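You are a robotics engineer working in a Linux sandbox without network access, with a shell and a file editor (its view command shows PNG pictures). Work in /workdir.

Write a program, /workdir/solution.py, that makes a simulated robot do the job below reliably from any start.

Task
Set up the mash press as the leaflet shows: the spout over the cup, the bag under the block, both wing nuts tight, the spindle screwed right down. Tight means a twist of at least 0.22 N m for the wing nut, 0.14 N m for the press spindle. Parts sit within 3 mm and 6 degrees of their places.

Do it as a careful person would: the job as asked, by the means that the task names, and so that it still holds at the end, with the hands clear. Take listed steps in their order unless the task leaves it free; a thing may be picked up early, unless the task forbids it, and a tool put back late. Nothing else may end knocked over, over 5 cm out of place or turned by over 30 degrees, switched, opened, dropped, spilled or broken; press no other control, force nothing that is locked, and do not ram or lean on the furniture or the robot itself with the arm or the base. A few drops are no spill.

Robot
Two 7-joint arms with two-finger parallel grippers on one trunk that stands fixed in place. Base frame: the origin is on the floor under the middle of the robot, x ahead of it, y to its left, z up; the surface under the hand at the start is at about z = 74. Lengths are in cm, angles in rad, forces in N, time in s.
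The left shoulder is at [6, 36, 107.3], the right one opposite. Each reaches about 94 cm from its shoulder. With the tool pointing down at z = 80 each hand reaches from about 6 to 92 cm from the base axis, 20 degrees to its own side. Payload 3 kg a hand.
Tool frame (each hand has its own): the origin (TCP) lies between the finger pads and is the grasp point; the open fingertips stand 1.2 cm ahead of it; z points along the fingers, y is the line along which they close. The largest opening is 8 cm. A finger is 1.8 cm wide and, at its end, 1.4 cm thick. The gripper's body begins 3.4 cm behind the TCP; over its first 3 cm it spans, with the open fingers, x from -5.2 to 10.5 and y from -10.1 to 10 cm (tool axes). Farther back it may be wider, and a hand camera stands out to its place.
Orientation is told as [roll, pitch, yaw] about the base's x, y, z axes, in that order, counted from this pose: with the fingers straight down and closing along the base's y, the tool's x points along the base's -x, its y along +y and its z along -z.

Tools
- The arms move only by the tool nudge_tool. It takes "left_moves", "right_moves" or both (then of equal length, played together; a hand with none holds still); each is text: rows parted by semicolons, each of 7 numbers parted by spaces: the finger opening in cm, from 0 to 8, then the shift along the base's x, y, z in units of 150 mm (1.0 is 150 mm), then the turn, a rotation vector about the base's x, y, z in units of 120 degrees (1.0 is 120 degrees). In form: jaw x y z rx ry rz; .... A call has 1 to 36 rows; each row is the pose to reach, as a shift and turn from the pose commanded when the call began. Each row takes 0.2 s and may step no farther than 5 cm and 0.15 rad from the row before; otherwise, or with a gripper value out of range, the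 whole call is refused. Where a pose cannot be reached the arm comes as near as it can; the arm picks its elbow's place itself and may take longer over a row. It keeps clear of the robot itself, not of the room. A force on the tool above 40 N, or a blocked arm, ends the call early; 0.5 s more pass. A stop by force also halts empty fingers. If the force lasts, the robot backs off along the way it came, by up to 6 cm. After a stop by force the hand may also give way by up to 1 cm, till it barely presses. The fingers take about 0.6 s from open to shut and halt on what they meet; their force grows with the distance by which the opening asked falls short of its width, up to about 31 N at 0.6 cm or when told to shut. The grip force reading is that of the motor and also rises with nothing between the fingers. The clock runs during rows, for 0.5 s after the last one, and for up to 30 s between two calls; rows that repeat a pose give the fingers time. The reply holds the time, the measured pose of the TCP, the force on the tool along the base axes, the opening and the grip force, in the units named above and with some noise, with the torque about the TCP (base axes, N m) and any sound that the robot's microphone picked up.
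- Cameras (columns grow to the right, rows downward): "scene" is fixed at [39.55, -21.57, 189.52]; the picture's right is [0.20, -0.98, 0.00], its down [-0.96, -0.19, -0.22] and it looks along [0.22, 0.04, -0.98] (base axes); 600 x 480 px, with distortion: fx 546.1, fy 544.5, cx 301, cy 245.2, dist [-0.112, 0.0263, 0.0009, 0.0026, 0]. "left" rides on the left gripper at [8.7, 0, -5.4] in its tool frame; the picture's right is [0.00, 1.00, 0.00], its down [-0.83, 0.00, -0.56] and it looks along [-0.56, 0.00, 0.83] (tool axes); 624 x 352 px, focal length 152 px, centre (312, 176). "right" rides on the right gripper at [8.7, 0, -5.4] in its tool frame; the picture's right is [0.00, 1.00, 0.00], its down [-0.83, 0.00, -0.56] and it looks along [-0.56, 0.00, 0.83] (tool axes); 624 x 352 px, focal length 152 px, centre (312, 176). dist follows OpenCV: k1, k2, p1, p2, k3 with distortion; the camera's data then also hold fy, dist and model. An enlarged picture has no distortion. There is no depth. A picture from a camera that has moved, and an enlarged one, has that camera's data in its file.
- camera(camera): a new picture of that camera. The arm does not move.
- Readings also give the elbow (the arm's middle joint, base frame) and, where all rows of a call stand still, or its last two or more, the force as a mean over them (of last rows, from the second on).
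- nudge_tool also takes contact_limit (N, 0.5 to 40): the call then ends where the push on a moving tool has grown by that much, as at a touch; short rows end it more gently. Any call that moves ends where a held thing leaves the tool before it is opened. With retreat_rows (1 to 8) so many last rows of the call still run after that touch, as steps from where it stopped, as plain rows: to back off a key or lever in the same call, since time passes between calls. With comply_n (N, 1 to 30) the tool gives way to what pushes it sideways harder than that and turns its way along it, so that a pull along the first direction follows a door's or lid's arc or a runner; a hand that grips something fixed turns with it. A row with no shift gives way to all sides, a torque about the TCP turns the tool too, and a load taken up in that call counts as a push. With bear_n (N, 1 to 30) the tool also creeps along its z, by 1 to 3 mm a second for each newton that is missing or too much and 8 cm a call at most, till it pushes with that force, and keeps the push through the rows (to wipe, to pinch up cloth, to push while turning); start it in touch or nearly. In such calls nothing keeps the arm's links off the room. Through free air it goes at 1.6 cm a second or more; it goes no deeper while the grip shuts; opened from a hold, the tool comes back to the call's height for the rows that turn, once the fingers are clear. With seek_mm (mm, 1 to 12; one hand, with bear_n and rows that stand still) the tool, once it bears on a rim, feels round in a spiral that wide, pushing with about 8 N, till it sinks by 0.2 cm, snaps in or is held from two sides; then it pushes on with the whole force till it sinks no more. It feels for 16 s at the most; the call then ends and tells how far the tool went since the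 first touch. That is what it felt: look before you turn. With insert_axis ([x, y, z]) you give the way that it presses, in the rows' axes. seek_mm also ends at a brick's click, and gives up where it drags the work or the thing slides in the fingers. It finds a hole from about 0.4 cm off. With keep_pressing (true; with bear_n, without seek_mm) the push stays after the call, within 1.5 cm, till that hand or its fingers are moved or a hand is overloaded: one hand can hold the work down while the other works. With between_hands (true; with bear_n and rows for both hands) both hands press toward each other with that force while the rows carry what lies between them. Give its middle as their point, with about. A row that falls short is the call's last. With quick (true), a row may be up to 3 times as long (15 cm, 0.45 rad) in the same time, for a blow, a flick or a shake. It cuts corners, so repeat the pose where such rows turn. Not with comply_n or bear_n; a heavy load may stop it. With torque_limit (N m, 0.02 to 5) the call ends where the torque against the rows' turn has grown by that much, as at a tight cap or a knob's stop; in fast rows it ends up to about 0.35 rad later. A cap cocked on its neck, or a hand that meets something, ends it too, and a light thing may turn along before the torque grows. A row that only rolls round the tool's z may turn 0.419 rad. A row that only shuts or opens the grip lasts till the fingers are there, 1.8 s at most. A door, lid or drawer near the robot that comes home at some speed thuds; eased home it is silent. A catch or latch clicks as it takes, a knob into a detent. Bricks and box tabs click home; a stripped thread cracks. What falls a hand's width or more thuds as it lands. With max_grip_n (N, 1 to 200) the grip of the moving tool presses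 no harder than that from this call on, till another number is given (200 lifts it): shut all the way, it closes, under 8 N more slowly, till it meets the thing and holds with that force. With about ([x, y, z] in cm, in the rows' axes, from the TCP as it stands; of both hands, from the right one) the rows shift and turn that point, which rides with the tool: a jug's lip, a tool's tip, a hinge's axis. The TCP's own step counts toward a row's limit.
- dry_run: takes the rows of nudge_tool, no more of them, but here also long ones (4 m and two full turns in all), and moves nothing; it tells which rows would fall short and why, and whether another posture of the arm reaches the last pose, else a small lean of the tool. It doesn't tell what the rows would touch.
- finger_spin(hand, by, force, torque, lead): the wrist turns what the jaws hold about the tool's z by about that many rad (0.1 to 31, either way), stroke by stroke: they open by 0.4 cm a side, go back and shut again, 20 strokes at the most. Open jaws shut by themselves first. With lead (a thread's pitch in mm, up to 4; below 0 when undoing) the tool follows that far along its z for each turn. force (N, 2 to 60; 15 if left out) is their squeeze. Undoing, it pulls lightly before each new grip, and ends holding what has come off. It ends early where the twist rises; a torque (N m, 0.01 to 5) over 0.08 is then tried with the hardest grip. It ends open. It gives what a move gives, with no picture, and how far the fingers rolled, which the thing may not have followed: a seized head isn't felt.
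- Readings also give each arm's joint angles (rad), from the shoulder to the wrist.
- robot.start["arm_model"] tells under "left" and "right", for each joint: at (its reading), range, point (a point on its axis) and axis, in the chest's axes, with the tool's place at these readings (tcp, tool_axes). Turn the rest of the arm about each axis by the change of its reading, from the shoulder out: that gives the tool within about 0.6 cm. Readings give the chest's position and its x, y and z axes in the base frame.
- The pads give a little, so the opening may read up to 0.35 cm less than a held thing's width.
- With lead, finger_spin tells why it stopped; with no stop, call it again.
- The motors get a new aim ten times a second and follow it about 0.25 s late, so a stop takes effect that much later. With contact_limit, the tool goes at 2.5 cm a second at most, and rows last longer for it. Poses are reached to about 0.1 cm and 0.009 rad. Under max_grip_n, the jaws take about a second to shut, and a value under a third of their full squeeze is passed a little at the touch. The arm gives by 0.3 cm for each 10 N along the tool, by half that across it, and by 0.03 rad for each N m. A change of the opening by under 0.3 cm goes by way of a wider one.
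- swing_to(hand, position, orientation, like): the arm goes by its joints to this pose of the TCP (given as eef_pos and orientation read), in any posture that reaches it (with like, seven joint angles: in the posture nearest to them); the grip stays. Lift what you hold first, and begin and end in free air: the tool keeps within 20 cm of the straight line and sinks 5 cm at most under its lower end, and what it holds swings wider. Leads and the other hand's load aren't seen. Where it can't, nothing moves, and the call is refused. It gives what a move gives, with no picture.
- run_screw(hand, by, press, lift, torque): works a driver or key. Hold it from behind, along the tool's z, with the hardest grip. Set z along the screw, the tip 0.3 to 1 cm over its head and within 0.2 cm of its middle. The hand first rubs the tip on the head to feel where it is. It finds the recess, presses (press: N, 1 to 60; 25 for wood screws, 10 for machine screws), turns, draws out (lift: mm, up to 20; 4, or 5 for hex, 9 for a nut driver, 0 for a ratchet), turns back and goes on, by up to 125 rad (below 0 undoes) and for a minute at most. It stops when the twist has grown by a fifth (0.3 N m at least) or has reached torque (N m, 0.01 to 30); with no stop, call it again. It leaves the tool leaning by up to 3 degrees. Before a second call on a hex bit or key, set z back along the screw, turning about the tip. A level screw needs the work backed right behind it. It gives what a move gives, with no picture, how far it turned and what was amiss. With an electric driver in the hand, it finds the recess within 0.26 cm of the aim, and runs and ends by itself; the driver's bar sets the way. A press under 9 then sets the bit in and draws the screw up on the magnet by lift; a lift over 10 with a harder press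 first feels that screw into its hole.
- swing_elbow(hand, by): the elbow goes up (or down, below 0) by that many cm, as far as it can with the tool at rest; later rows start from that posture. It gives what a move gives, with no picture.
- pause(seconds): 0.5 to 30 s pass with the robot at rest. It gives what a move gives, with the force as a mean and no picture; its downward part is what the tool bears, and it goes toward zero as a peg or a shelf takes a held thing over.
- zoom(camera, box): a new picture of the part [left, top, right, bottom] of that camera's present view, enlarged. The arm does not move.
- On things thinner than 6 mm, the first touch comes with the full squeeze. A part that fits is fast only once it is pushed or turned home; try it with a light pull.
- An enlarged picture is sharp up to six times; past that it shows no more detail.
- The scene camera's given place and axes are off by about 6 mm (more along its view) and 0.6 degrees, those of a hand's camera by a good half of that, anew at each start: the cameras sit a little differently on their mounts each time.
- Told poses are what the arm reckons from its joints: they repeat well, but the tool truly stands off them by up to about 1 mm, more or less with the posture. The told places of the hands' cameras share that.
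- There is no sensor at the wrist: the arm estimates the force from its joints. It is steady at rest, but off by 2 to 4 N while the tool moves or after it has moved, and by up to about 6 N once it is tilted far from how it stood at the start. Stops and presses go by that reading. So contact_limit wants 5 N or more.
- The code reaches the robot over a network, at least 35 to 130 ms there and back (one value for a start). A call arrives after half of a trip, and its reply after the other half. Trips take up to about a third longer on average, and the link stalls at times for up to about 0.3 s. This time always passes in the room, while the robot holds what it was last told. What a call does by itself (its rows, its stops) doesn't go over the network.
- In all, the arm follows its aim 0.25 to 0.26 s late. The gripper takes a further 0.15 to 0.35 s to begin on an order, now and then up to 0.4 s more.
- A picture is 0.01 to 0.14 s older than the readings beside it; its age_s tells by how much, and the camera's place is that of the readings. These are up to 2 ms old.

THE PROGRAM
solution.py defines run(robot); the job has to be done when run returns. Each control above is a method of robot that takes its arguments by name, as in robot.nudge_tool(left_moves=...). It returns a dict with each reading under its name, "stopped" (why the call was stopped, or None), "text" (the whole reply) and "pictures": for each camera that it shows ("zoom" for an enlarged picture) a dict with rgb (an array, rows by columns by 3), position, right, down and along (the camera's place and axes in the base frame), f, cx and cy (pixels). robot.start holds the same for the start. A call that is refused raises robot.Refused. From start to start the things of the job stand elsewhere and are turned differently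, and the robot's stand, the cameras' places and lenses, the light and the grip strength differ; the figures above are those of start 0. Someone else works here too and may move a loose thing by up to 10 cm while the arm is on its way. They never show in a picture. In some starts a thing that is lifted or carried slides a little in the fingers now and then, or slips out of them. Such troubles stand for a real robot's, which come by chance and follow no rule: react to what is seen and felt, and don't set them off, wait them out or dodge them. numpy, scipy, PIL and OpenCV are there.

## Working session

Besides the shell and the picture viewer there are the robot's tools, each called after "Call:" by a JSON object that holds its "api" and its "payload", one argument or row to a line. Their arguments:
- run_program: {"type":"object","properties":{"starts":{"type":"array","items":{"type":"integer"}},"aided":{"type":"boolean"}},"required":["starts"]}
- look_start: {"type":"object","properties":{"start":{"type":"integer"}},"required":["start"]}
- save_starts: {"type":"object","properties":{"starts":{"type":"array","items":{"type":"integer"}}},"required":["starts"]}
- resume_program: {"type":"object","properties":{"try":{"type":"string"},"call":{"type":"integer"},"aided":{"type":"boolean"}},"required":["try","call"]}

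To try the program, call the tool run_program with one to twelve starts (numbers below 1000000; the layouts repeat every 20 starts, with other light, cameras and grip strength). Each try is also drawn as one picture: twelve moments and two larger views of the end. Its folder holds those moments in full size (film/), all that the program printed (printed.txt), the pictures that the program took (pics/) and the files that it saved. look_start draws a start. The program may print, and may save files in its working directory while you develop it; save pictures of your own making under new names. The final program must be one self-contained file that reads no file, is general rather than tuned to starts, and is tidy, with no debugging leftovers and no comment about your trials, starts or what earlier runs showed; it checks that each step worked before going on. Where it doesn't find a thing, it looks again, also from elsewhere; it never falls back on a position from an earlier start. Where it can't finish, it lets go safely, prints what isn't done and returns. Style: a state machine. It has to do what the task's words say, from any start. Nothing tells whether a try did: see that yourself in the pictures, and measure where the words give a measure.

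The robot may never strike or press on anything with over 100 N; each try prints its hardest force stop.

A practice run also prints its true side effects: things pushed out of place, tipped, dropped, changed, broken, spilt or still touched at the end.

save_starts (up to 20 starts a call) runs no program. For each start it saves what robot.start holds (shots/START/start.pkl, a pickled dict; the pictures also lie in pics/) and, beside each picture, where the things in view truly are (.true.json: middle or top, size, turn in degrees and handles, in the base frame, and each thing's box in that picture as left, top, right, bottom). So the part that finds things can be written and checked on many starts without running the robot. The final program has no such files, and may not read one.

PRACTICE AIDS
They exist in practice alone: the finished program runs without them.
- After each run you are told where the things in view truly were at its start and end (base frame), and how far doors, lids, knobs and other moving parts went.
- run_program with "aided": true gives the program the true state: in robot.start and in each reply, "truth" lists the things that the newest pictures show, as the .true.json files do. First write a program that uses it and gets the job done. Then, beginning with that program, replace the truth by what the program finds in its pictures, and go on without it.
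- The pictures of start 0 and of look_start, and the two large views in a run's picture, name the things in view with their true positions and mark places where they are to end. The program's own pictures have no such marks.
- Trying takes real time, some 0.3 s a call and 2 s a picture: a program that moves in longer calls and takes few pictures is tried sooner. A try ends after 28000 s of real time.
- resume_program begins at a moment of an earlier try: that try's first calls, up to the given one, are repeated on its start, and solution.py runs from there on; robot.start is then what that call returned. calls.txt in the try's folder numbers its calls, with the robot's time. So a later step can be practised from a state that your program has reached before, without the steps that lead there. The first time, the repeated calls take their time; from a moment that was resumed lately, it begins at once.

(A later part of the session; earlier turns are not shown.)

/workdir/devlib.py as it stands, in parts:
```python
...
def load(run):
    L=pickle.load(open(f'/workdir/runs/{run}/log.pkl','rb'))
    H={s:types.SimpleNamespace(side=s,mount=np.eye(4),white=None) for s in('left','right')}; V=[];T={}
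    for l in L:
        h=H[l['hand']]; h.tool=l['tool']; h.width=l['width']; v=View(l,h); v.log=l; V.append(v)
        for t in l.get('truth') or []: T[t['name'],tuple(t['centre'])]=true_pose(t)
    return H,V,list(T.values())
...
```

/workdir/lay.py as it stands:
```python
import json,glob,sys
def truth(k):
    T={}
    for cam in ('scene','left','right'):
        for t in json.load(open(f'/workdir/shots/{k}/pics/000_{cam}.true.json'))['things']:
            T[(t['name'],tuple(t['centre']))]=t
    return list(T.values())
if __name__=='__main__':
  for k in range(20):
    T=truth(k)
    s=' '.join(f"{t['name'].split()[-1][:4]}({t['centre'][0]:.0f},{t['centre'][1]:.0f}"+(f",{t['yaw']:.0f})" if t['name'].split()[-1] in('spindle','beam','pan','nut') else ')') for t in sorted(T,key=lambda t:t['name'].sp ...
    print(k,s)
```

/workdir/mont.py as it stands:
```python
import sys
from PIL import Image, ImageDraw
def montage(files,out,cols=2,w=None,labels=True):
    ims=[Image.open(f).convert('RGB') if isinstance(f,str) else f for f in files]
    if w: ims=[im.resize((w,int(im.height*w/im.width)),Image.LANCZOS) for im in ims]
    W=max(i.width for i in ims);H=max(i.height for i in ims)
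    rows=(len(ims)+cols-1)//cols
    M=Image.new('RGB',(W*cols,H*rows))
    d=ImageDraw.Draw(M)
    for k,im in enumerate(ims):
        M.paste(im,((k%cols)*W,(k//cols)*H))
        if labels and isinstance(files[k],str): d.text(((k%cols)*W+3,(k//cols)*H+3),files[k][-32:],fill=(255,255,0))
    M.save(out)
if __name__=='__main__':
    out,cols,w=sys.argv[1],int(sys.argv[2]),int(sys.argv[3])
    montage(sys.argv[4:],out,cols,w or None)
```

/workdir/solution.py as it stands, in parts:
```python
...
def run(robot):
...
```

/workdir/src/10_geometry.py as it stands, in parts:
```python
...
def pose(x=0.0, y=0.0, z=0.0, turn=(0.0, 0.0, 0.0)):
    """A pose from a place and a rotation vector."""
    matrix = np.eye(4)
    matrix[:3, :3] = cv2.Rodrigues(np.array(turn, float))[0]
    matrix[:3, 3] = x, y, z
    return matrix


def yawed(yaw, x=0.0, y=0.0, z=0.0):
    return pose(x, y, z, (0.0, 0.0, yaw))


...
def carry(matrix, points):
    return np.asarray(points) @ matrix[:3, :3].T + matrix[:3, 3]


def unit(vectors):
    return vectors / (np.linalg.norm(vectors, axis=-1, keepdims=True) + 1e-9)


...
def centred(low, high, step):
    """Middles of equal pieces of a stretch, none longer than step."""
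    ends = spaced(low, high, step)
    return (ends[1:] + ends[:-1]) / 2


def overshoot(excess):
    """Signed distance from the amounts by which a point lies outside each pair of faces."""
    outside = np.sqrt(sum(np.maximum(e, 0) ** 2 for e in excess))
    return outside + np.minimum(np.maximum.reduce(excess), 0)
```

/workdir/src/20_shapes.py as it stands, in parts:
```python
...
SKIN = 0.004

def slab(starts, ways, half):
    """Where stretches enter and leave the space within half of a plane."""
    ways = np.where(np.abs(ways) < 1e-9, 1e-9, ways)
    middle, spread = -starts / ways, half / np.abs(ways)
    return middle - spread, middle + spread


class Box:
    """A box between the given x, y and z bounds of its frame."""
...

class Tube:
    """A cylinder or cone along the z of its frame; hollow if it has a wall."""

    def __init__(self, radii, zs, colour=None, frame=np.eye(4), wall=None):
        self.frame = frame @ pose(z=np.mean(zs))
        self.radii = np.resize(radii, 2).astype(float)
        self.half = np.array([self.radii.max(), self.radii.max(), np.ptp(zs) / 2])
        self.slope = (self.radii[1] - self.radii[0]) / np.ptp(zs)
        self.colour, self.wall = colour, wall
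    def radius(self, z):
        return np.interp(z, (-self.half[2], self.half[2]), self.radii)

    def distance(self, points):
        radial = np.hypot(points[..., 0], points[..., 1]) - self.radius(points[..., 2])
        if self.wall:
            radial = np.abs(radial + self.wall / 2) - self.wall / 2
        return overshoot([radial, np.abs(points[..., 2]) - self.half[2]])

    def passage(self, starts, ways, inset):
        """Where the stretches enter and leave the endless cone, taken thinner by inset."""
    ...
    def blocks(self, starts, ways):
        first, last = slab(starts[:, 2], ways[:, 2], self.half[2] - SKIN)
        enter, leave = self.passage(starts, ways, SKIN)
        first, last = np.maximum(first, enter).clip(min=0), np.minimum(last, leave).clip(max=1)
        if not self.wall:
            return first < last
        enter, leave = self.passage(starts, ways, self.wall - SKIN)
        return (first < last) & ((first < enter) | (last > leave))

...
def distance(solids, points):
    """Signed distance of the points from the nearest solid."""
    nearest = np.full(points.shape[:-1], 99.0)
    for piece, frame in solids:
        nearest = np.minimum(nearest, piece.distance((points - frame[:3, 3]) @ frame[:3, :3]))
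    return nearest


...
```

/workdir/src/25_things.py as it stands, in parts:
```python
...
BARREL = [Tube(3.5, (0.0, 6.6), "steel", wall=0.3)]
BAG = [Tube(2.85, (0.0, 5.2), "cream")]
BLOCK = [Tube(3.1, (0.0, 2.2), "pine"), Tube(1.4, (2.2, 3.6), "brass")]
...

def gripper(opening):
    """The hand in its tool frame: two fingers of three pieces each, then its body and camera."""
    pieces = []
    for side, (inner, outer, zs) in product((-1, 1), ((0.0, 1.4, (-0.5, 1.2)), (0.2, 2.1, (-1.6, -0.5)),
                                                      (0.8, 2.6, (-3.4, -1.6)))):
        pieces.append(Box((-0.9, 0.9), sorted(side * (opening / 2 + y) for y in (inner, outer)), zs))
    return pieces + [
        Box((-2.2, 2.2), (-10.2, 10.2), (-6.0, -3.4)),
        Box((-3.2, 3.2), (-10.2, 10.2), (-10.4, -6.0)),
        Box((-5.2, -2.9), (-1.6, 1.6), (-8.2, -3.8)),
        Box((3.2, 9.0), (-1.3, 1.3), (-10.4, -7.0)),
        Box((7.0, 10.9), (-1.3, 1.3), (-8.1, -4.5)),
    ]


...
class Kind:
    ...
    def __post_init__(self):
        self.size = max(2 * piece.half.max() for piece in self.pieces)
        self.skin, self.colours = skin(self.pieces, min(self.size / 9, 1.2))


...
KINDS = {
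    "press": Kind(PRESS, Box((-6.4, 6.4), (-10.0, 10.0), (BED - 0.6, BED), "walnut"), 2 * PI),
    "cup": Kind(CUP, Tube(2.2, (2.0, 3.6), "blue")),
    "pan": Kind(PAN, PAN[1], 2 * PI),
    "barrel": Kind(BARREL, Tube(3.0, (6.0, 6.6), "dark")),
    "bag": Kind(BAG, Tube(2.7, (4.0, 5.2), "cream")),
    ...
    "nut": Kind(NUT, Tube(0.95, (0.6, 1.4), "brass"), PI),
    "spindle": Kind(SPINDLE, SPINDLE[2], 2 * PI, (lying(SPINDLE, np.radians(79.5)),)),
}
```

View /workdir/tmp/a.png

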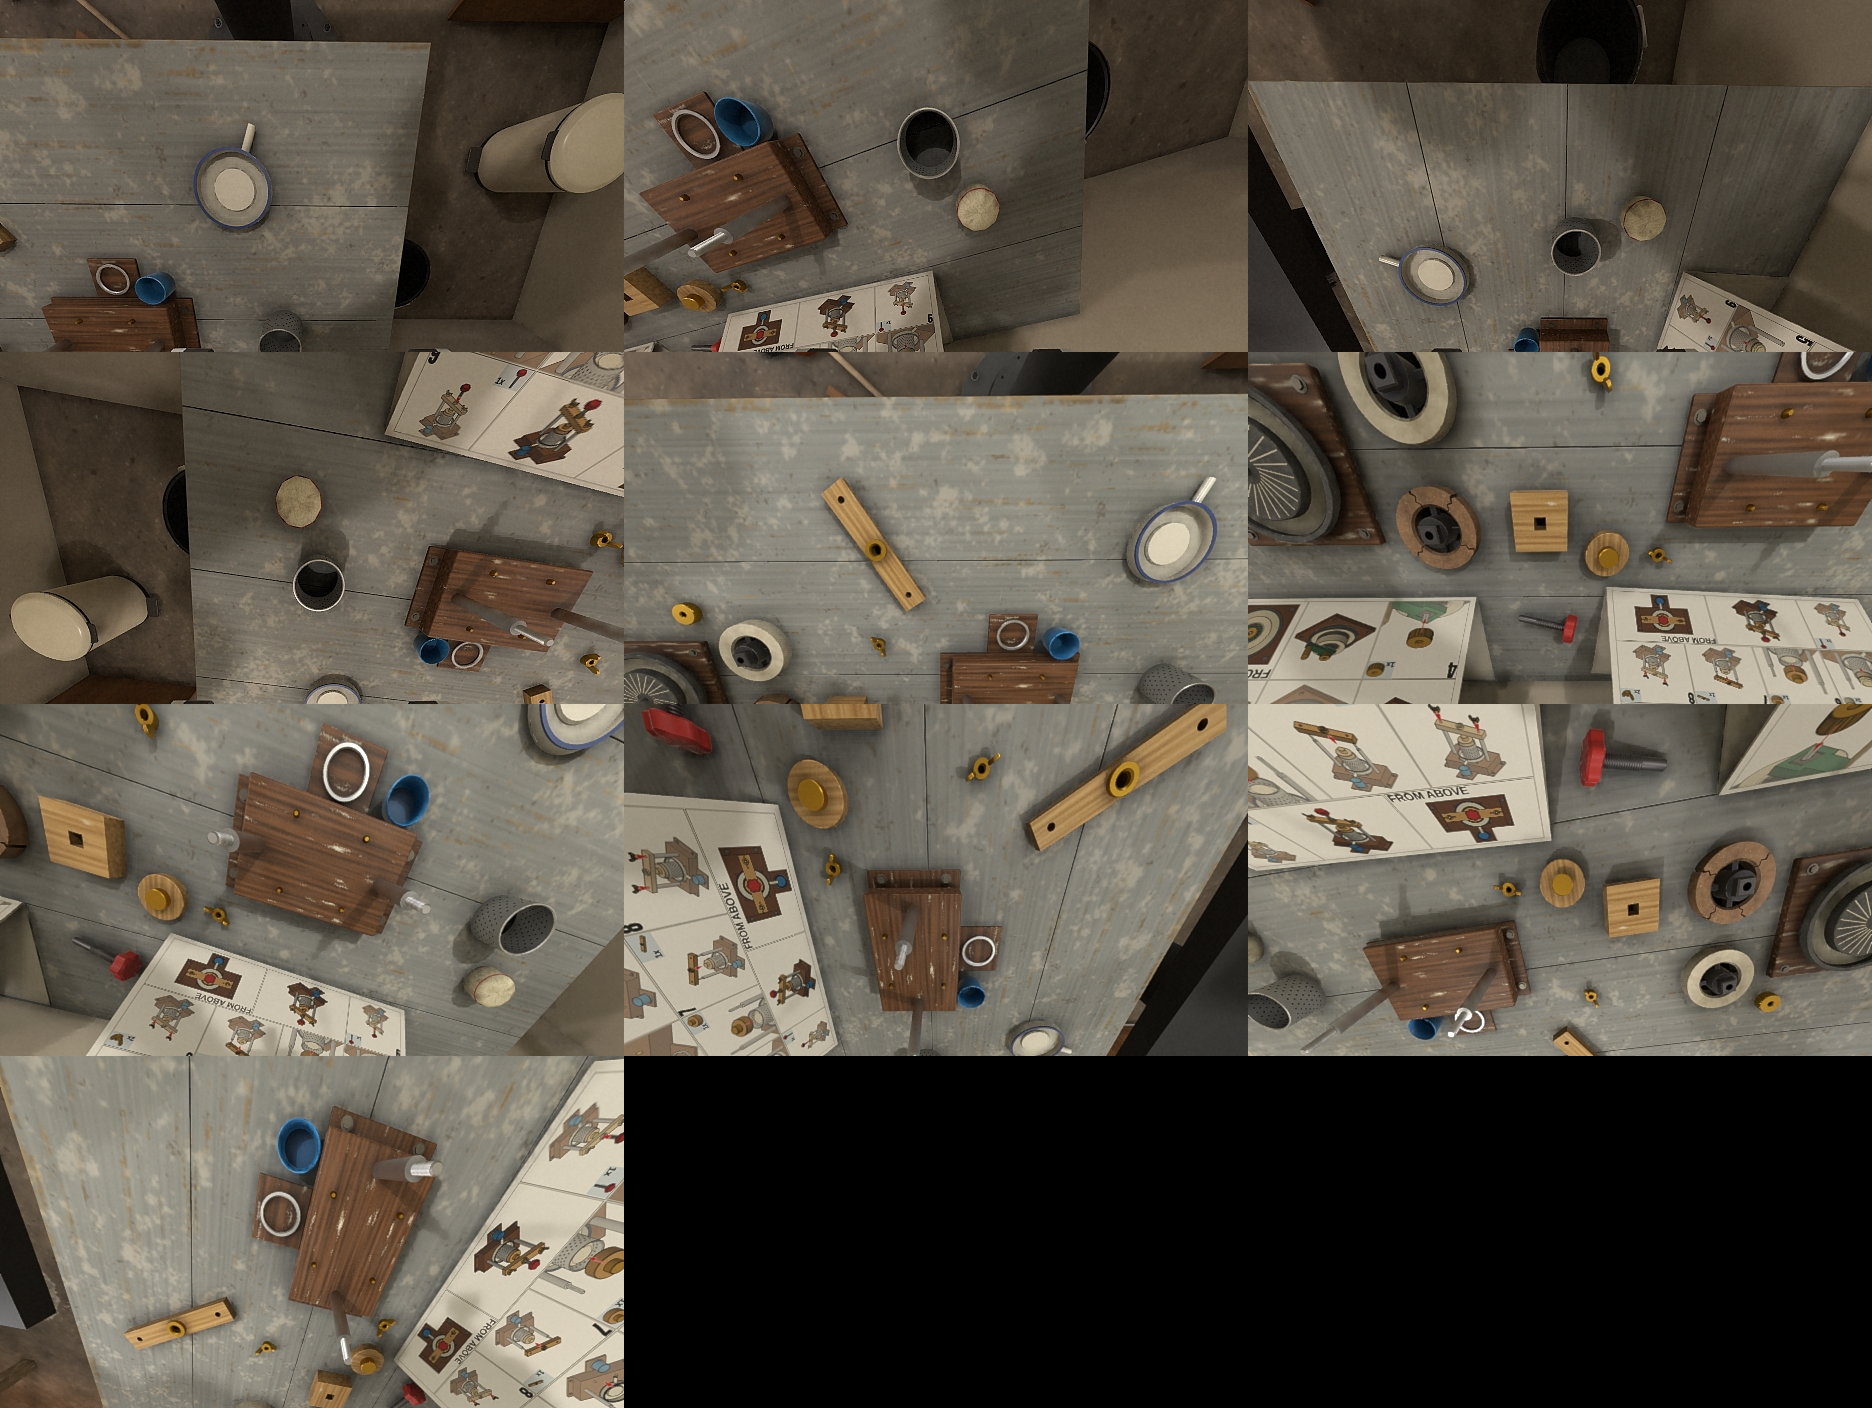

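View /workdir/tmp/b.png

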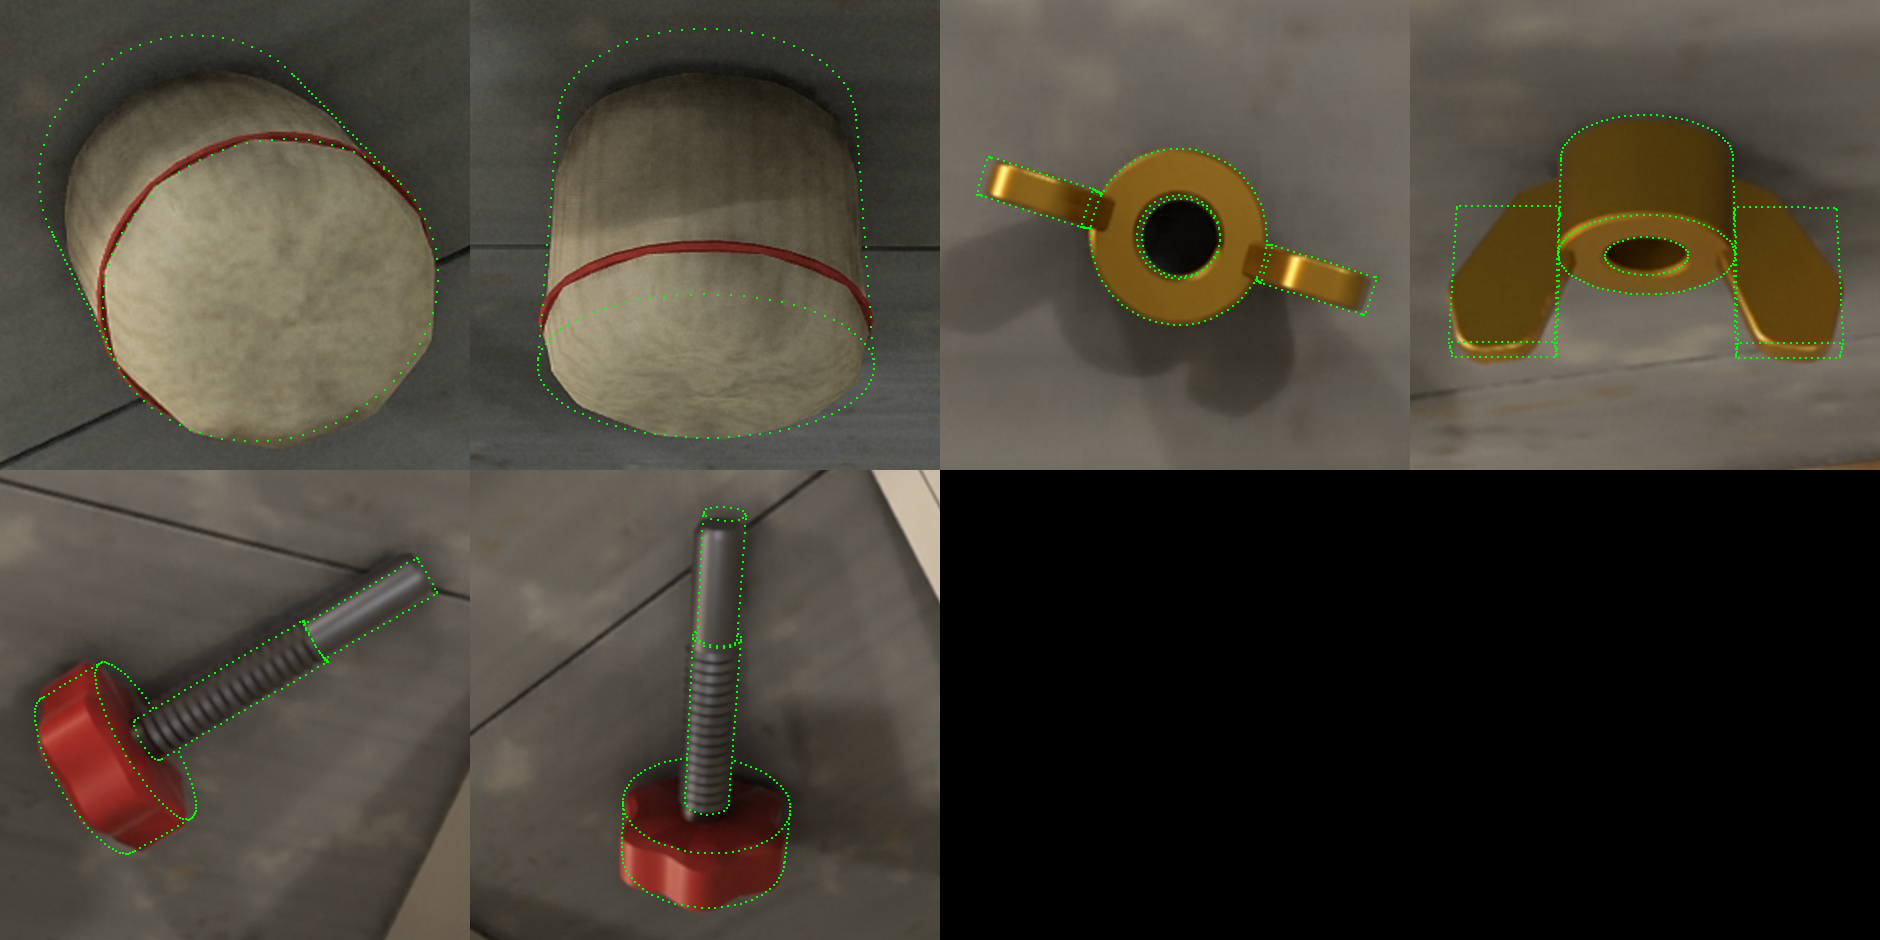

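```bash
cd /workdir && ls runs/018_start0/pics runs/019_start0/pics runs/017_start0/pics runs/014_start0/pics runs/013_start0/pics runs/012_start0/pics | grep -v json | tr '\n' ' '; cat shots/0/pics/000_scene.true.json | python3 -c "
import json,sys
for t in json.load(sys.stdin)['things']: print({k:v for k,v in t.items() if k!='box'})" | cut -c1-260
```

```text
runs/012_start0/pics: 125_right.png 131_zoom.png 137_zoom.png 138_right.png 142_zoom.png 143_right.png 145_zoom.png 146_right.png 149_zoom.png 150_right.png  runs/013_start0/pics: 152_right.png 156_right.png 157_right.png 159_zoom.png 161_right.png 164_zoom.png 165_right.png 168_zoom.png 169_right.png 172_zoom.png 173_right.png  runs/014_start0/pics: 174_right.png 181_right.png 186_right.png 190_right.png 194_right.png 199_right.png 203_right.png 208_right.png 212_right.png 217_right.png 221_right.png 223_zoom.png  runs/017_start0/pics: 298_zoom.png 304_zoom.png 308_right.png 309_right.png 311_right.png 313_right.png 318_right.png 322_zoom.png 326_right.png 327_right.png 329_right.png 331_right.png 332_right.png 334_right.png 335_zoom.png 336_right.png  runs/018_start0/pics: 337_right.png 340_zoom.png 341_right.png 343_zoom.png 344_right.png 346_right.png 347_right.png 349_right.png 353_right.png 354_zoom.png 357_zoom.png 359_right.png 362_right.png 365_right.png 369_right.png 372_right.png 375_right.png 377_right.png  runs/019_start0/pics: 379_right.png 382_right.png 385_right.png 386_right.png 388_right.png 390_right.png 392_right.png 394_right.png 396_right.png 398_right.png 400_right.png 402_right.png 404_right.png 406_right.png 408_right.png 411_right.png {'name': 'drip cup', 'centre': [55.3, -14.2, 75.8], 'size': [4.8, 4.7, 3.6], 'yaw': -124.0, 'tilt': 0, 'foot_top_z': [74.0, 77.6]}
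{'name': 'drip pan', 'centre': [48.5, 3.6, 75.0], 'size': [11.0, 14.4, 2.0], 'yaw': -102.0, 'tilt': 0, 'foot_top_z': [74.0, 76.0]}
{'name': 'perforated barrel', 'centre': [73.6, 9.4, 77.3], 'size': [7.0, 7.0, 6.6], 'yaw': -120.0, 'tilt': 0, 'foot_top_z': [74.0, 80.6]}
{'name': 'cassava mash bag', 'centre': [86.4, 17.8, 76.6], 'size': [5.8, 5.8, 5.2], 'yaw': -116.0, 'tilt': 0, 'foot_top_z': [74.0, 79.2]}
{'name': 'pressing block', 'centre': [80.3, -33.4, 75.8], 'size': [6.2, 6.2, 3.6], 'yaw': -52.0, 'tilt': 0, 'foot_top_z': [74.0, 77.6]}
{'name': 'cross beam', 'centre': [56.5, -31.0, 75.4], 'size': [19.6, 3.6, 2.8], 'yaw': -66.0, 'tilt': 0, 'foot_top_z': [74.0, 76.8]}
{'name': 'wing nut', 'centre': [69.5, -30.9, 75.2], 'size': [4.2, 1.9, 2.4], 'yaw': -88.0, 'tilt': 0, 'foot_top_z': [74.0, 76.4]}
{'name': 'wing nut', 'centre': [64.6, -44.7, 75.2], 'size': [4.2, 1.9, 2.4], 'yaw': 72.0, 'tilt': 0, 'foot_top_z': [74.0, 76.4]}
{'name': 'press spindle', 'centre': [92.8, -42.0, 75.5], 'size': [4.9, 4.2, 10.0], 'yaw': 46.0, 'tilt': 80, 'foot_top_z': [72.5, 78.5]}
```

```bash
cd /workdir && python3 mont.py tmp/a.png 3 624 runs/018_start0/pics/354_zoom.png runs/018_start0/pics/357_zoom.png runs/018_start0/pics/340_zoom.png runs/017_start0/pics/335_zoom.png runs/012_start0/pics/137_zoom.png runs/012_start0/pics/142_zoom.png runs/014_start0/pics/223_zoom.png runs/017_start0/pics/322_zoom.png runs/019_start0/pics/411_right.png
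```

```text
(no output)
```

View /workdir/tmp/a.png

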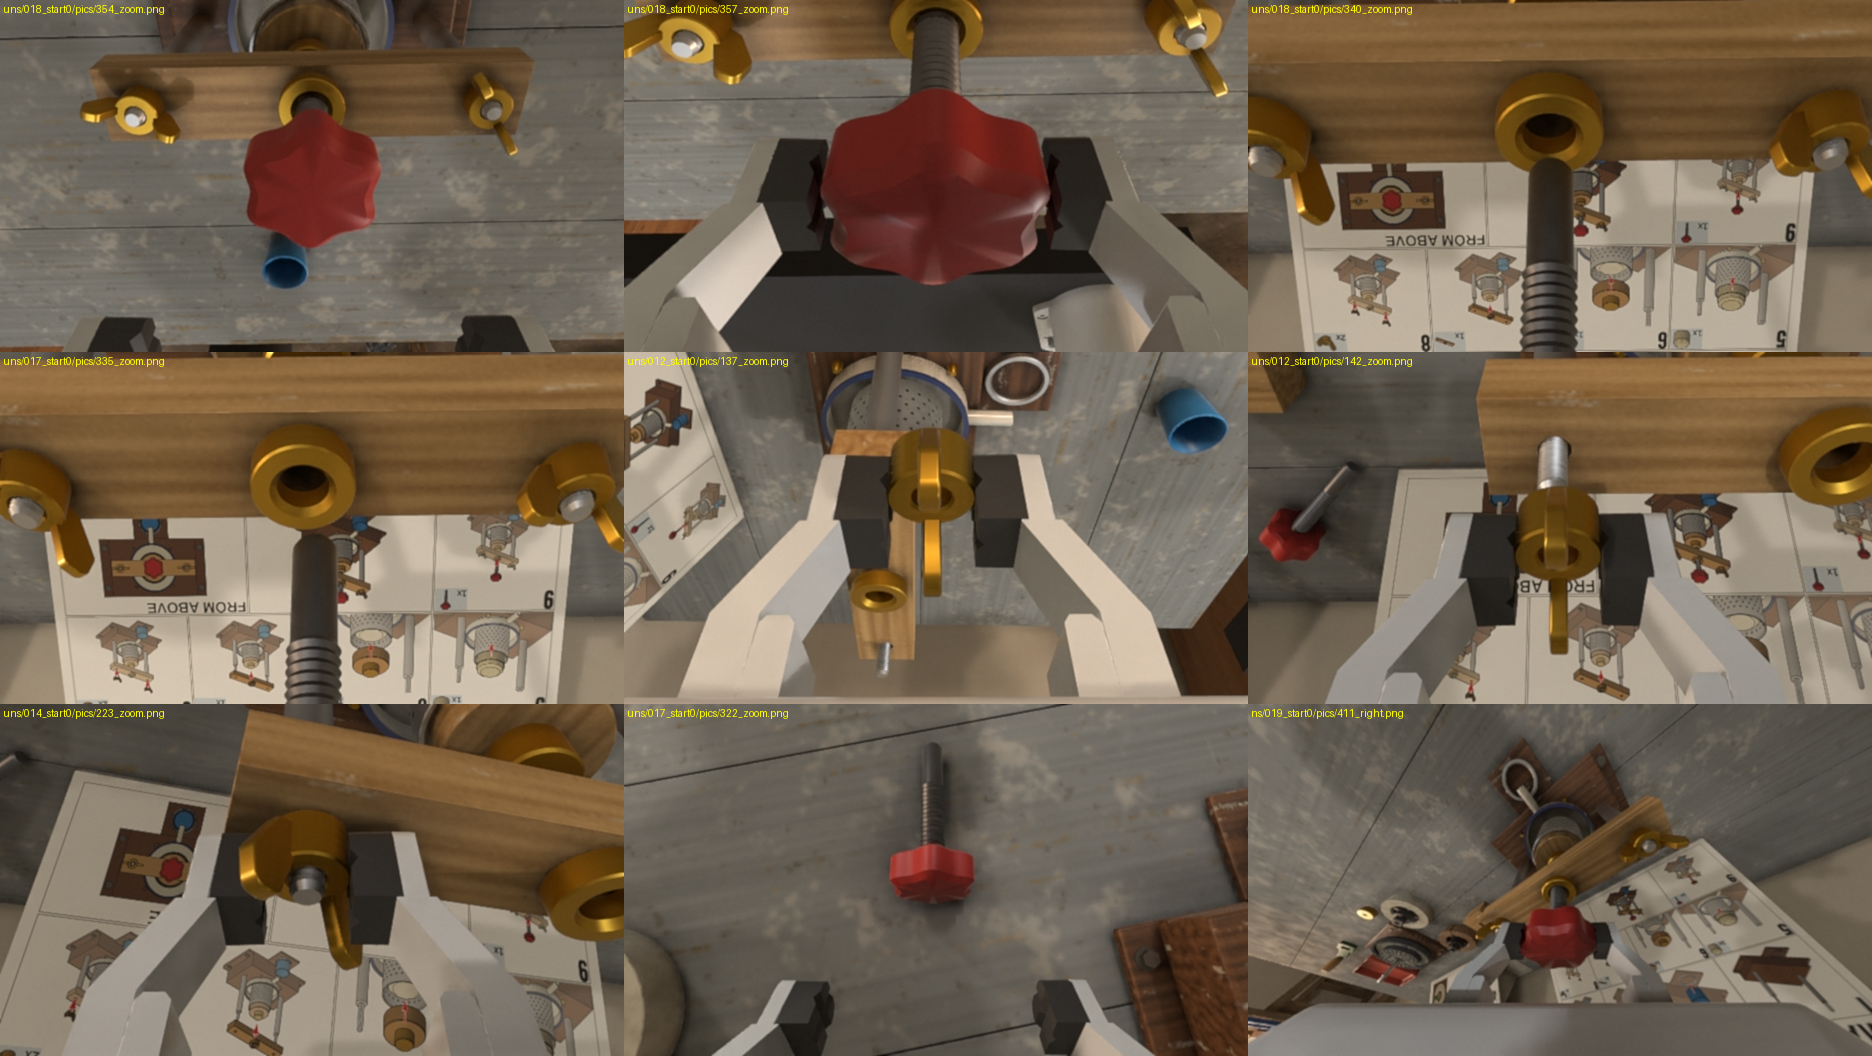

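```bash
cd /workdir && ls runs/014_start0 runs/011_start0; for r in 012 013 014 019; do echo "== $r"; cut -c1-330 runs/${r}_start0/printed.txt | grep -v '^zoom' | tail -n 14; done; tail -n 12 runs/014_start0/calls.txt | cut -c1-420
```

```text
runs/011_start0:
calls.txt
film
film.png
log.pkl
pics
printed.txt
solution.py

runs/014_start0:
calls.txt
film
film.png
log.pkl
pics
printed.txt
solution.py
== 012
right t=170.4 rt=3.2 p=[ 69.54 -30.93  80.03] err=[ 0.04 -0.03  0.03] rerr=[-0.002 -0.     0.003] F=[0.5, -0.2, 0.0] T=[0.02, 0.11, -0.02] w=3.97 g=0.0 stop=None pics=[]
right t=171.8 rt=2.2 p=[ 69.44 -30.85  76.95] err=[-0.06  0.05 -0.05] rerr=[-0.002 -0.     0.005] F=[0.1, -0.1, 0.4] T=[0.1, 0.09, 0.04] w=3.97 g=0.1 stop=None pics=[]
right t=173.6 rt=2.6 p=[ 69.53 -30.89  75.54] err=[0.03 0.01 0.04] rerr=[-0.002 -0.    -0.005] F=[-0.5, -0.6, -0.5] T=[0.1, 0.01, 0.06] w=3.97 g=0.0 stop=None pics=[]
right t=174.7 p=[69.53, -30.89, 75.54] o=[0.002, -0.007, 1.6] F=[-0.5, -0.9, -0.2] T=[0.22, 0.05, 0.02] w=1.8 g=30.8 stop=None []
right t=177.1 rt=5.5 p=[ 69.5  -30.93  99.  ] err=[ 0.   -0.03  0.  ] rerr=[-0.002 -0.004 -0.004] F=[0.4, 0.7, -0.5] T=[-0.07, 0.34, -0.09] w=1.8 g=31.2 stop=None pics=[]
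   TRUTH [([69.5, -31.0, 98.6], -88.0, 1), ([64.6, -44.7, 75.2], 72.0, 0)]
right t=180.5 rt=5.9 p=[ 72.09 -21.78  97.03] err=[0.01 0.03 0.03] rerr=[0.004 0.002 0.009] F=[-0.5, -0.3, 0.1] T=[0.0, -0.06, -0.06] w=1.8 g=31.1 stop=None pics=[]
right t=182.3 rt=3.9 p=[ 72.08 -21.8   95.93] err=[ 0.    0.01 -0.07] rerr=[ 0.004  0.002 -0.   ] F=[0.2, -0.2, -0.7] T=[0.09, 0.04, 0.06] w=1.8 g=30.8 stop=None pics=[]
   TRUTH [([71.8, -21.6, 95.6], -180.0, 1), ([64.6, -44.7, 75.2], 72.0, 0)]
right t=184.4 rt=3.3 p=[ 72.08 -21.83  95.15] err=[ 0.   -0.02  2.15] rerr=[-0.005  0.    -0.009] F=[-0.1, 0.6, 0.5] T=[-0.01, 0.1, 0.03] w=1.8 g=31.1 stop=stopped in row 6 (right hand): the force on the tool changed by as much as was asked; the commanded pose now lies on the row's line, as far along as the tool got pics=[]
   TRUTH [([71.8, -21.7, 94.8], 180.0, 1), ([64.6, -44.7, 75.2], 72.0, 0)]
right t=186.4 p=[72.08, -21.83, 95.14] o=[-0.005, -0.002, -0.009] F=[-1.8, 0.2, 5.1] T=[-0.06, 0.09, 0.03] w=1.8 g=30.5 stop=None []
right t=189.0 p=[72.05, -22.1, 94.32] o=[0.002, -0.002, -2.004] F=[-0.1, -2.6, 3.1] T=[-0.08, 0.18, 0.08] w=1.8 g=30.7 stop=None []
   TRUTH [([72.1, -21.8, 93.9], 67.0, 0), ([64.6, -44.7, 75.2], 72.0, 0)]
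== 013
right t=191.9 p=[72.07, -22.08, 94.31] o=[0.002, -0.002, -2.004] F=[0.3, 0.1, 1.0] T=[0.01, 0.23, 0.0] w=6.03 g=0.1 stop=None []
   TRUTH [([72.1, -21.8, 93.9], 67.0, 0), ([64.6, -44.7, 75.2], 72.0, 0)]
   TRUTH [([72.1, -21.8, 93.9], 67.0, 0), ([64.6, -44.7, 75.2], 72.0, 0)]
right t=194.4 rt=2.5 p=[ 72.09 -21.89  94.16] err=[-0.11  0.01 -0.14] rerr=[ 0.004 -0.003  2.622] F=[-0.8, 0.8, 0.4] T=[-0.06, 0.2, 0.02] w=6.03 g=0.1 stop=None pics=[]
right t=195.9 p=[72.13, -21.94, 94.17] o=[-0.004, 0.0, -2.492] F=[1.5, -1.3, -0.6] T=[-0.04, 0.19, 0.01] w=1.83 g=30.9 stop=None []
   TRUTH [([72.1, -21.8, 93.9], 67.0, 0), ([64.6, -44.7, 75.2], 72.0, 0)]
right t=241.5 p=[72.13, -21.96, 94.1] o=[0.003, 0.012, 0.658] F=[0.8, 0.0, -0.3] T=[0.01, 0.21, 0.02] w=4.93 g=0.1 stop=None ['fingers rolled: 6.283', 'strokes: 4']
   TRUTH [([72.1, -21.8, 93.8], 74.0, 0), ([64.6, -44.7, 75.2], 72.0, 0)]
right t=270.7 p=[72.13, -21.97, 94.02] o=[0.014, 0.016, 0.658] F=[0.3, -0.5, -0.4] T=[-0.03, 0.08, -0.01] w=2.93 g=0.0 stop=None ['fingers rolled: 6.283', 'strokes: 4']
   TRUTH [([72.1, -21.8, 93.8], 1.0, 0), ([64.6, -44.7, 75.2], 72.0, 0)]
right t=299.3 p=[72.12, -21.99, 93.87] o=[0.01, 0.016, 0.656] F=[0.7, 1.1, 0.6] T=[-0.02, 0.2, -0.14] w=2.93 g=0.0 stop=None ['fingers rolled: 6.283', 'strokes: 4']
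   TRUTH [([72.1, -21.8, 93.8], 1.0, 0), ([64.6, -44.7, 75.2], 72.0, 0)]
== 014
   TRUTH [([72.1, -21.8, 93.3], -179.0, 0), ([64.6, -44.7, 75.2], 72.0, 0)]
right t=357.1 p=[72.09, -21.89, 93.82] o=[-0.005, -0.002, -3.131] F=[0.2, 0.5, -0.6] T=[-0.04, 0.11, -0.08] w=5.51 g=0.1 stop=None []
right t=358.6 p=[72.11, -21.95, 93.81] o=[-0.005, -0.001, -3.138] F=[-0.5, -1.1, 0.5] T=[0.01, 0.14, -0.09] w=1.8 g=31.3 stop=None []
right t=361.1 p=[72.13, -21.96, 93.76] o=[0.0, -0.002, 0.0] F=[-0.2, 0.8, -1.2] T=[-0.03, 0.14, -0.01] w=1.8 g=30.8 stop=None []
   TRUTH [([72.1, -21.8, 93.3], 1.0, 0), ([64.6, -44.7, 75.2], 72.0, 0)]
right t=364.2 p=[72.14, -21.98, 93.81] o=[0.002, -0.002, -3.135] F=[0.7, 0.8, -1.1] T=[-0.13, 0.12, -0.05] w=5.51 g=0.0 stop=None []
right t=365.8 p=[72.13, -21.95, 93.79] o=[0.002, -0.004, -3.14] F=[0.2, 0.1, -1.3] T=[-0.06, 0.0, -0.01] w=1.8 g=30.6 stop=None []
right t=368.2 p=[72.12, -21.97, 93.74] o=[0.0, -0.007, -0.002] F=[0.8, 1.1, 0.2] T=[-0.18, -0.03, -0.02] w=1.8 g=31.1 stop=None []
   TRUTH [([72.1, -21.8, 93.2], -179.0, 0), ([64.6, -44.7, 75.2], 72.0, 0)]
right t=371.1 p=[72.11, -21.96, 93.68] o=[-0.003, 0.0, -3.131] F=[-0.6, 0.2, -0.5] T=[-0.21, 0.09, -0.02] w=5.51 g=0.1 stop=None []
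right t=372.5 p=[72.11, -21.93, 93.66] o=[-0.004, 0.0, -3.14] F=[-0.8, 2.2, 0.4] T=[-0.27, 0.05, 0.0] w=1.8 g=31.5 stop=None []
right t=375.1 p=[72.11, -21.94, 93.64] o=[0.001, -0.005, 0.253] F=[0.4, 0.5, -0.2] T=[-0.13, 0.15, -0.1] w=1.8 g=30.9 stop=stopped in row 9 (right hand): the torque grew by the amount asked; the commanded pose is now the measured one ['stopped in row 9 (right hand): the torque grew by the amount asked; the commanded pose is now 
   TRUTH [([72.1, -21.8, 93.2], 47.0, 0), ([64.6, -44.7, 75.2], 72.0, 0)]
right t=376.8 p=[72.11, -21.94, 93.64] o=[0.001, -0.005, 0.255] F=[-0.7, -0.2, -1.1] T=[0.01, 0.08, -0.15] w=1.8 g=30.9 stop=None []
== 019
624.6 97.8 -1 [-4.5, 0.3, 3.1] -0.08 4.84  [(86.4, -11.0), (93.4, -96.0)]
632.1 97.67 1 [-0.7, 1.4, 0.1] -0.1 4.87 stopped in row 9 (right hand): [(86.4, -11.0), (93.2, 91.0)]
633.5 97.67 0 [-0.6, -0.9, 0.3] 0.8 4.87  [(86.4, -11.0), (93.2, 90.0)]
634.8 97.67 -4 [2.6, 0.4, 0.2] 0.56 4.87  [(86.4, -11.0), (93.2, 90.0)]
636.0 97.67 -8 [-0.5, -0.7, -0.8] 0.6 4.84  [(86.4, -11.0), (93.2, 90.0)]
637.4 97.67 -11 [2.8, -0.2, -0.7] 0.24 4.76  [(86.4, -11.0), (93.2, 90.0)]
638.6 97.69 -15 [1.6, -0.8, -2.1] 0.05 4.7  [(86.4, -11.0), (93.2, 90.0)]
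640.5 97.69 -19 [0.1, 0.1, -0.6] 0.03 4.61  [(86.4, -11.0), (93.2, 90.0)]
641.7 97.67 -22 [4.3, -1.1, -1.0] -0.16 4.47  [(86.4, -11.0), (93.2, 90.0)]
643.5 97.69 -26 [-0.3, -2.0, -0.6] -0.19 4.35  [(86.4, -11.0), (93.2, 90.0)]
644.9 97.69 -29 [0.1, -0.2, -0.6] 0.02 4.26  [(86.4, -11.0), (93.2, 90.0)]
646.1 97.67 -31 [-2.0, 0.2, -0.2] 0.79 4.23  [(86.4, -11.0), (93.2, 90.0)]
647.5 97.68 -34 [-0.4, 0.9, -1.0] 1.01 4.32  [(86.4, -11.0), (93.2, 90.0)]
648.9 97.68 -37 [-0.1, -0.3, 0.6] 1.15 4.44  [(86.4, -11.0), (93.2, 90.0)]
175 361.1 s nudge_tool
176 361.2 s camera
177 364.2 s nudge_tool
178 365.8 s nudge_tool
179 368.2 s nudge_tool
180 368.3 s camera
181 371.1 s nudge_tool
182 372.5 s nudge_tool
183 375.1 s nudge_tool
184 375.2 s camera
185 376.8 s pause
186 376.9 s zoom
```

```bash
cd /workdir && grep -h "TRUTH" runs/007_start0/printed.txt runs/009_start0/printed.txt runs/010_start0/printed.txt runs/011_start0/printed.txt | cut -c1-150 | head -40; python3 - <<'EOF'
from lay import truth
print(sorted({t['foot_top_z'][0] for k in range(20) for t in truth(k) if 'spindle' not in t['name']}))
print({(t['name'],tuple(t['size'])) for k in range(20) for t in truth(k)})
EOF
```

```text
   TRUTH [([55.4, -14.1, 79.2], -125.0, 0)]
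   TRUTH [([62.1, -13.9, 76.4], -124.0, 0)]
   TRUTH [([48.4, 3.8, 78.2], -102.0, 1)]
   TRUTH [([48.5, 3.9, 75.0], -103.0, 0)]
   TRUTH [([48.4, 3.9, 78.9], -103.0, 0)]
   TRUTH [([48.4, 3.9, 78.9], -103.0, 1)]
   TRUTH [([46.6, -10.7, 75.8], -129.0, 0)]
   TRUTH [([73.7, 9.3, 81.6], -120.0, 1)]
   TRUTH [([86.3, 17.9, 86.9], -117.0, 0)]
   TRUTH [([70.3, -14.0, 79.5], -91.0, 0)]
   TRUTH [([63.1, 7.9, 77.3], -120.0, 0)]
   TRUTH [([72.0, -13.8, 82.2], -120.0, 0)]
   TRUTH [([55.9, 16.1, 76.6], -117.0, 0)]
   TRUTH [([55.7, 16.2, 98.9], -116.0, 0)]
   TRUTH [([71.9, -13.8, 84.7], -116.0, 0)]
   TRUTH [([71.9, -13.8, 82.0], -116.0, 0)]
   TRUTH [([80.2, -33.2, 98.2], -51.0, 1)]
   TRUTH [([72.0, -13.8, 86.4], -11.0, 0)]
   TRUTH [([56.5, -31.0, 97.8], -67.0, 0)]
   TRUTH [([72.0, -13.9, 94.2], -91.0, 0)]
   TRUTH [([72.0, -13.9, 91.4], -90.0, 0)]
[74.0]
{('cassava mash bag', (5.8, 5.8, 5.2)), ('press spindle', (4.9, 4.2, 10.0)), ('perforated barrel', (7.0, 7.0, 6.6)), ('wing nut', (4.2, 1.9, 2.4)), ('spindle holder', (7.0, 7.0, 3.6)), ('drip cup', (4.8, 4.7, 3.6)), ('drip pan', (11.0, 14.4, 2.0)), ('pressing block', (6.2, 6.2, 3.6)), ('new millstone', (10.4, 10.4, 5.0)), ('cross beam', (19.6, 3.6, 2.8)), ('thumb nut', (3.4, 3.4, 1.6))}
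```

```bash
cd /workdir && python3 - <<'EOF'
import re
s=open('src/20_shapes.py').read()
a=s.index('def slab'); b=s.index('class Tube')
new='''class Prism:
    """A convex polygon, its corners counter-clockwise, drawn out along the z of its frame."""

    def __init__(self, corners, zs, colour=None, frame=np.eye(4)):
        corners = np.array(corners, float)
        middle = (corners.min(axis=0) + corners.max(axis=0)) / 2
        self.frame = frame @ pose(*middle, np.mean(zs))
        self.corners = corners - middle
        self.half = np.r_[self.corners.max(axis=0), np.ptp(zs) / 2]
        self.sides = np.roll(corners, -1, axis=0) - corners
        outward = unit(self.sides)[:, ::-1] * (1, -1)
        self.normals = np.vstack([np.c_[outward, np.zeros(len(corners))], UP, -UP])
        self.offsets = np.r_[(outward * self.corners).sum(axis=1), self.half[2], self.half[2]]
        self.colour = colour

    def distance(self, points):
        return (self.normals @ points.T - self.offsets[:, None]).max(axis=0)

    def blocks(self, starts, ways):
        """Which of the stretches from starts to starts + ways pass through it."""
        rates = self.normals @ ways.T + 1e-9
        shares = (self.offsets[:, None] - SKIN - self.normals @ starts.T) / rates
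        return (np.where(rates < 0, shares, 0).max(axis=0).clip(min=0)
                < np.where(rates > 0, shares, 1).min(axis=0).clip(max=1))

    def outline(self, eye, step):
        """Points on the edges, and the directions in which the edges run."""
        rise = 2 * self.half[2] * UP
        for corner, side in zip(self.corners, self.sides):
            low, side = np.r_[corner, -self.half[2]], np.r_[side, 0.0]
            for start, way in ((low, side), (low + rise, side), (low, rise)):
                shares = centred(0, 1, step / np.linalg.norm(way))
                yield start + shares[:, None] * way, np.tile(way, (len(shares), 1))

    def skin(self, step):
        xs, ys, zs = (centred(-half, half, step) for half in self.half)
        ends = np.array(list(product(xs, ys, (-self.half[2], self.half[2]))))
        yield ends[self.distance(ends) < SKIN]
        for corner, side in zip(self.corners, self.sides):
            shares = centred(0, 1, step / np.linalg.norm(side))
            yield np.array([[*(corner + share * side), z] for share, z in product(shares, zs)])


def box(xs, ys, zs, colour=None):
    (x0, x1), (y0, y1) = xs, ys
    return Prism([(x0, y0), (x1, y0), (x1, y1), (x0, y1)], zs, colour)


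'''
s=s[:a]+new+s[b:]
s=s.replace('''        first, last = slab(starts[:, 2], ways[:, 2], self.half[2] - SKIN)
        enter, leave = self.passage(starts, ways, SKIN)
        first, last = np.maximum(first, enter).clip(min=0), np.minimum(last, leave).clip(max=1)
''','''        rates = ways[:, 2] + 1e-9
        middle, spread = -starts[:, 2] / rates, (self.half[2] - SKIN) / np.abs(rates)
        enter, leave = self.passage(starts, ways, SKIN)
        first = np.maximum(middle - spread, enter).clip(min=0)
        last = np.minimum(middle + spread, leave).clip(max=1)
''')
s=s.replace('''        radial = np.hypot(points[..., 0], points[..., 1]) - self.radius(points[..., 2])''','''        radial = np.hypot(points[:, 0], points[:, 1]) - self.radius(points[:, 2])''')
s=s.replace('''return overshoot([radial, np.abs(points[..., 2]) - self.half[2]])''','''return np.maximum(radial, np.abs(points[:, 2]) - self.half[2])''')
s=s.replace('''    nearest = np.full(points.shape[:-1], 99.0)
    for piece, frame in solids:
        nearest = np.minimum(nearest, piece.distance((points - frame[:3, 3]) @ frame[:3, :3]))
    return nearest''','''    flat = points.reshape(-1, 3)
    nearest = np.full(len(flat), 99.0)
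    for piece, frame in solids:
        nearest = np.minimum(nearest, piece.distance((flat - frame[:3, 3]) @ frame[:3, :3]))
    return nearest.reshape(points.shape[:-1])''')
s=s.replace('"""Signed distance of the points from the nearest solid."""','"""Signed distance of the points from the nearest solid; a little short off its corners."""')
open('src/20_shapes.py','w').write(s)
s=open('src/10_geometry.py').read()
s=s[:s.index('def overshoot')].rstrip()+'\n\n\n'
open('src/10_geometry.py','w').write(s)
s=open('src/25_things.py').read().replace('Box(','box(')
s=s.replace('BAG = [Tube(2.85, (0.0, 5.2), "cream")]','''BAG = [Tube((2.35, 2.85), (0.0, 0.9), "cream"), Tube(2.85, (0.9, 3.9), "cream"),
       Tube((2.85, 2.55), (3.9, 5.1), "cream")]''')
a=s.index('NUT = ['); b=s.index('def gripper')
s=s[:a]+'''WING = [(0.75, 0.2), (1.35, 0.45), (2.1, 1.7), (1.95, 2.35), (1.35, 2.35), (0.75, 1.2)]
NUT = [
    Tube(0.95, (0.0, 1.2), "brass", wall=0.5),
    *[Prism(WING, (-0.18, 0.18), "brass", yawed(yaw) @ pose(turn=(PI / 2, 0, 0))) for yaw in (0, PI)],
]
SPINDLE = [
    Tube(0.5, (0.1, 3.2), "steel"),
    Tube(0.58, (3.2, 8.4), "steel"),
    Prism([(2.4 * np.cos(a), 2.4 * np.sin(a)) for a in np.arange(6) * PI / 3], (8.4, 10.0), "red"),
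]


'''+s[b:]
s=s.replace('self.size = max(2 * piece.half.max() for piece in self.pieces)','self.size = max(2 * piece.half.max() for piece in self.pieces)')
s=s.replace('np.radians(79.5)','np.radians(79.0)')
open('src/25_things.py','w').write(s)
EOF
python3 t_close.py bag nut spindle | tail -n +2; python3 -c "
from devlib import *
P=KINDS['spindle'].rests[0]; print(carry(P,[[0,0,0],[0,0,5],[0,0,9.2]]), carry(P,[[0,-.5,.1],[0,-2.08,8.4]]))"
```

```text
bag [ -0.17   0.13   0.     0.     0.   -17.01] 0.75
bag [ 0.05 -0.14  0.    0.    0.   -2.11] 0.71
nut [-0.14 -0.14  0.    0.    0.    0.21] 0.77
nut [-0.27 -0.14  0.    0.    0.    0.99] 0.83
spindle [ 0.08 -0.03  0.16 -0.    0.67  0.12] 0.65
spindle [-0.07 -0.02  0.11 -0.    0.55  0.1 ] 0.63
[[ 0.    0.    0.46]
 [ 0.   -4.91  1.41]
 [ 0.   -9.03  2.22]] [[ 0.   -0.19 -0.01]
 [ 0.   -8.64  0.02]]
```

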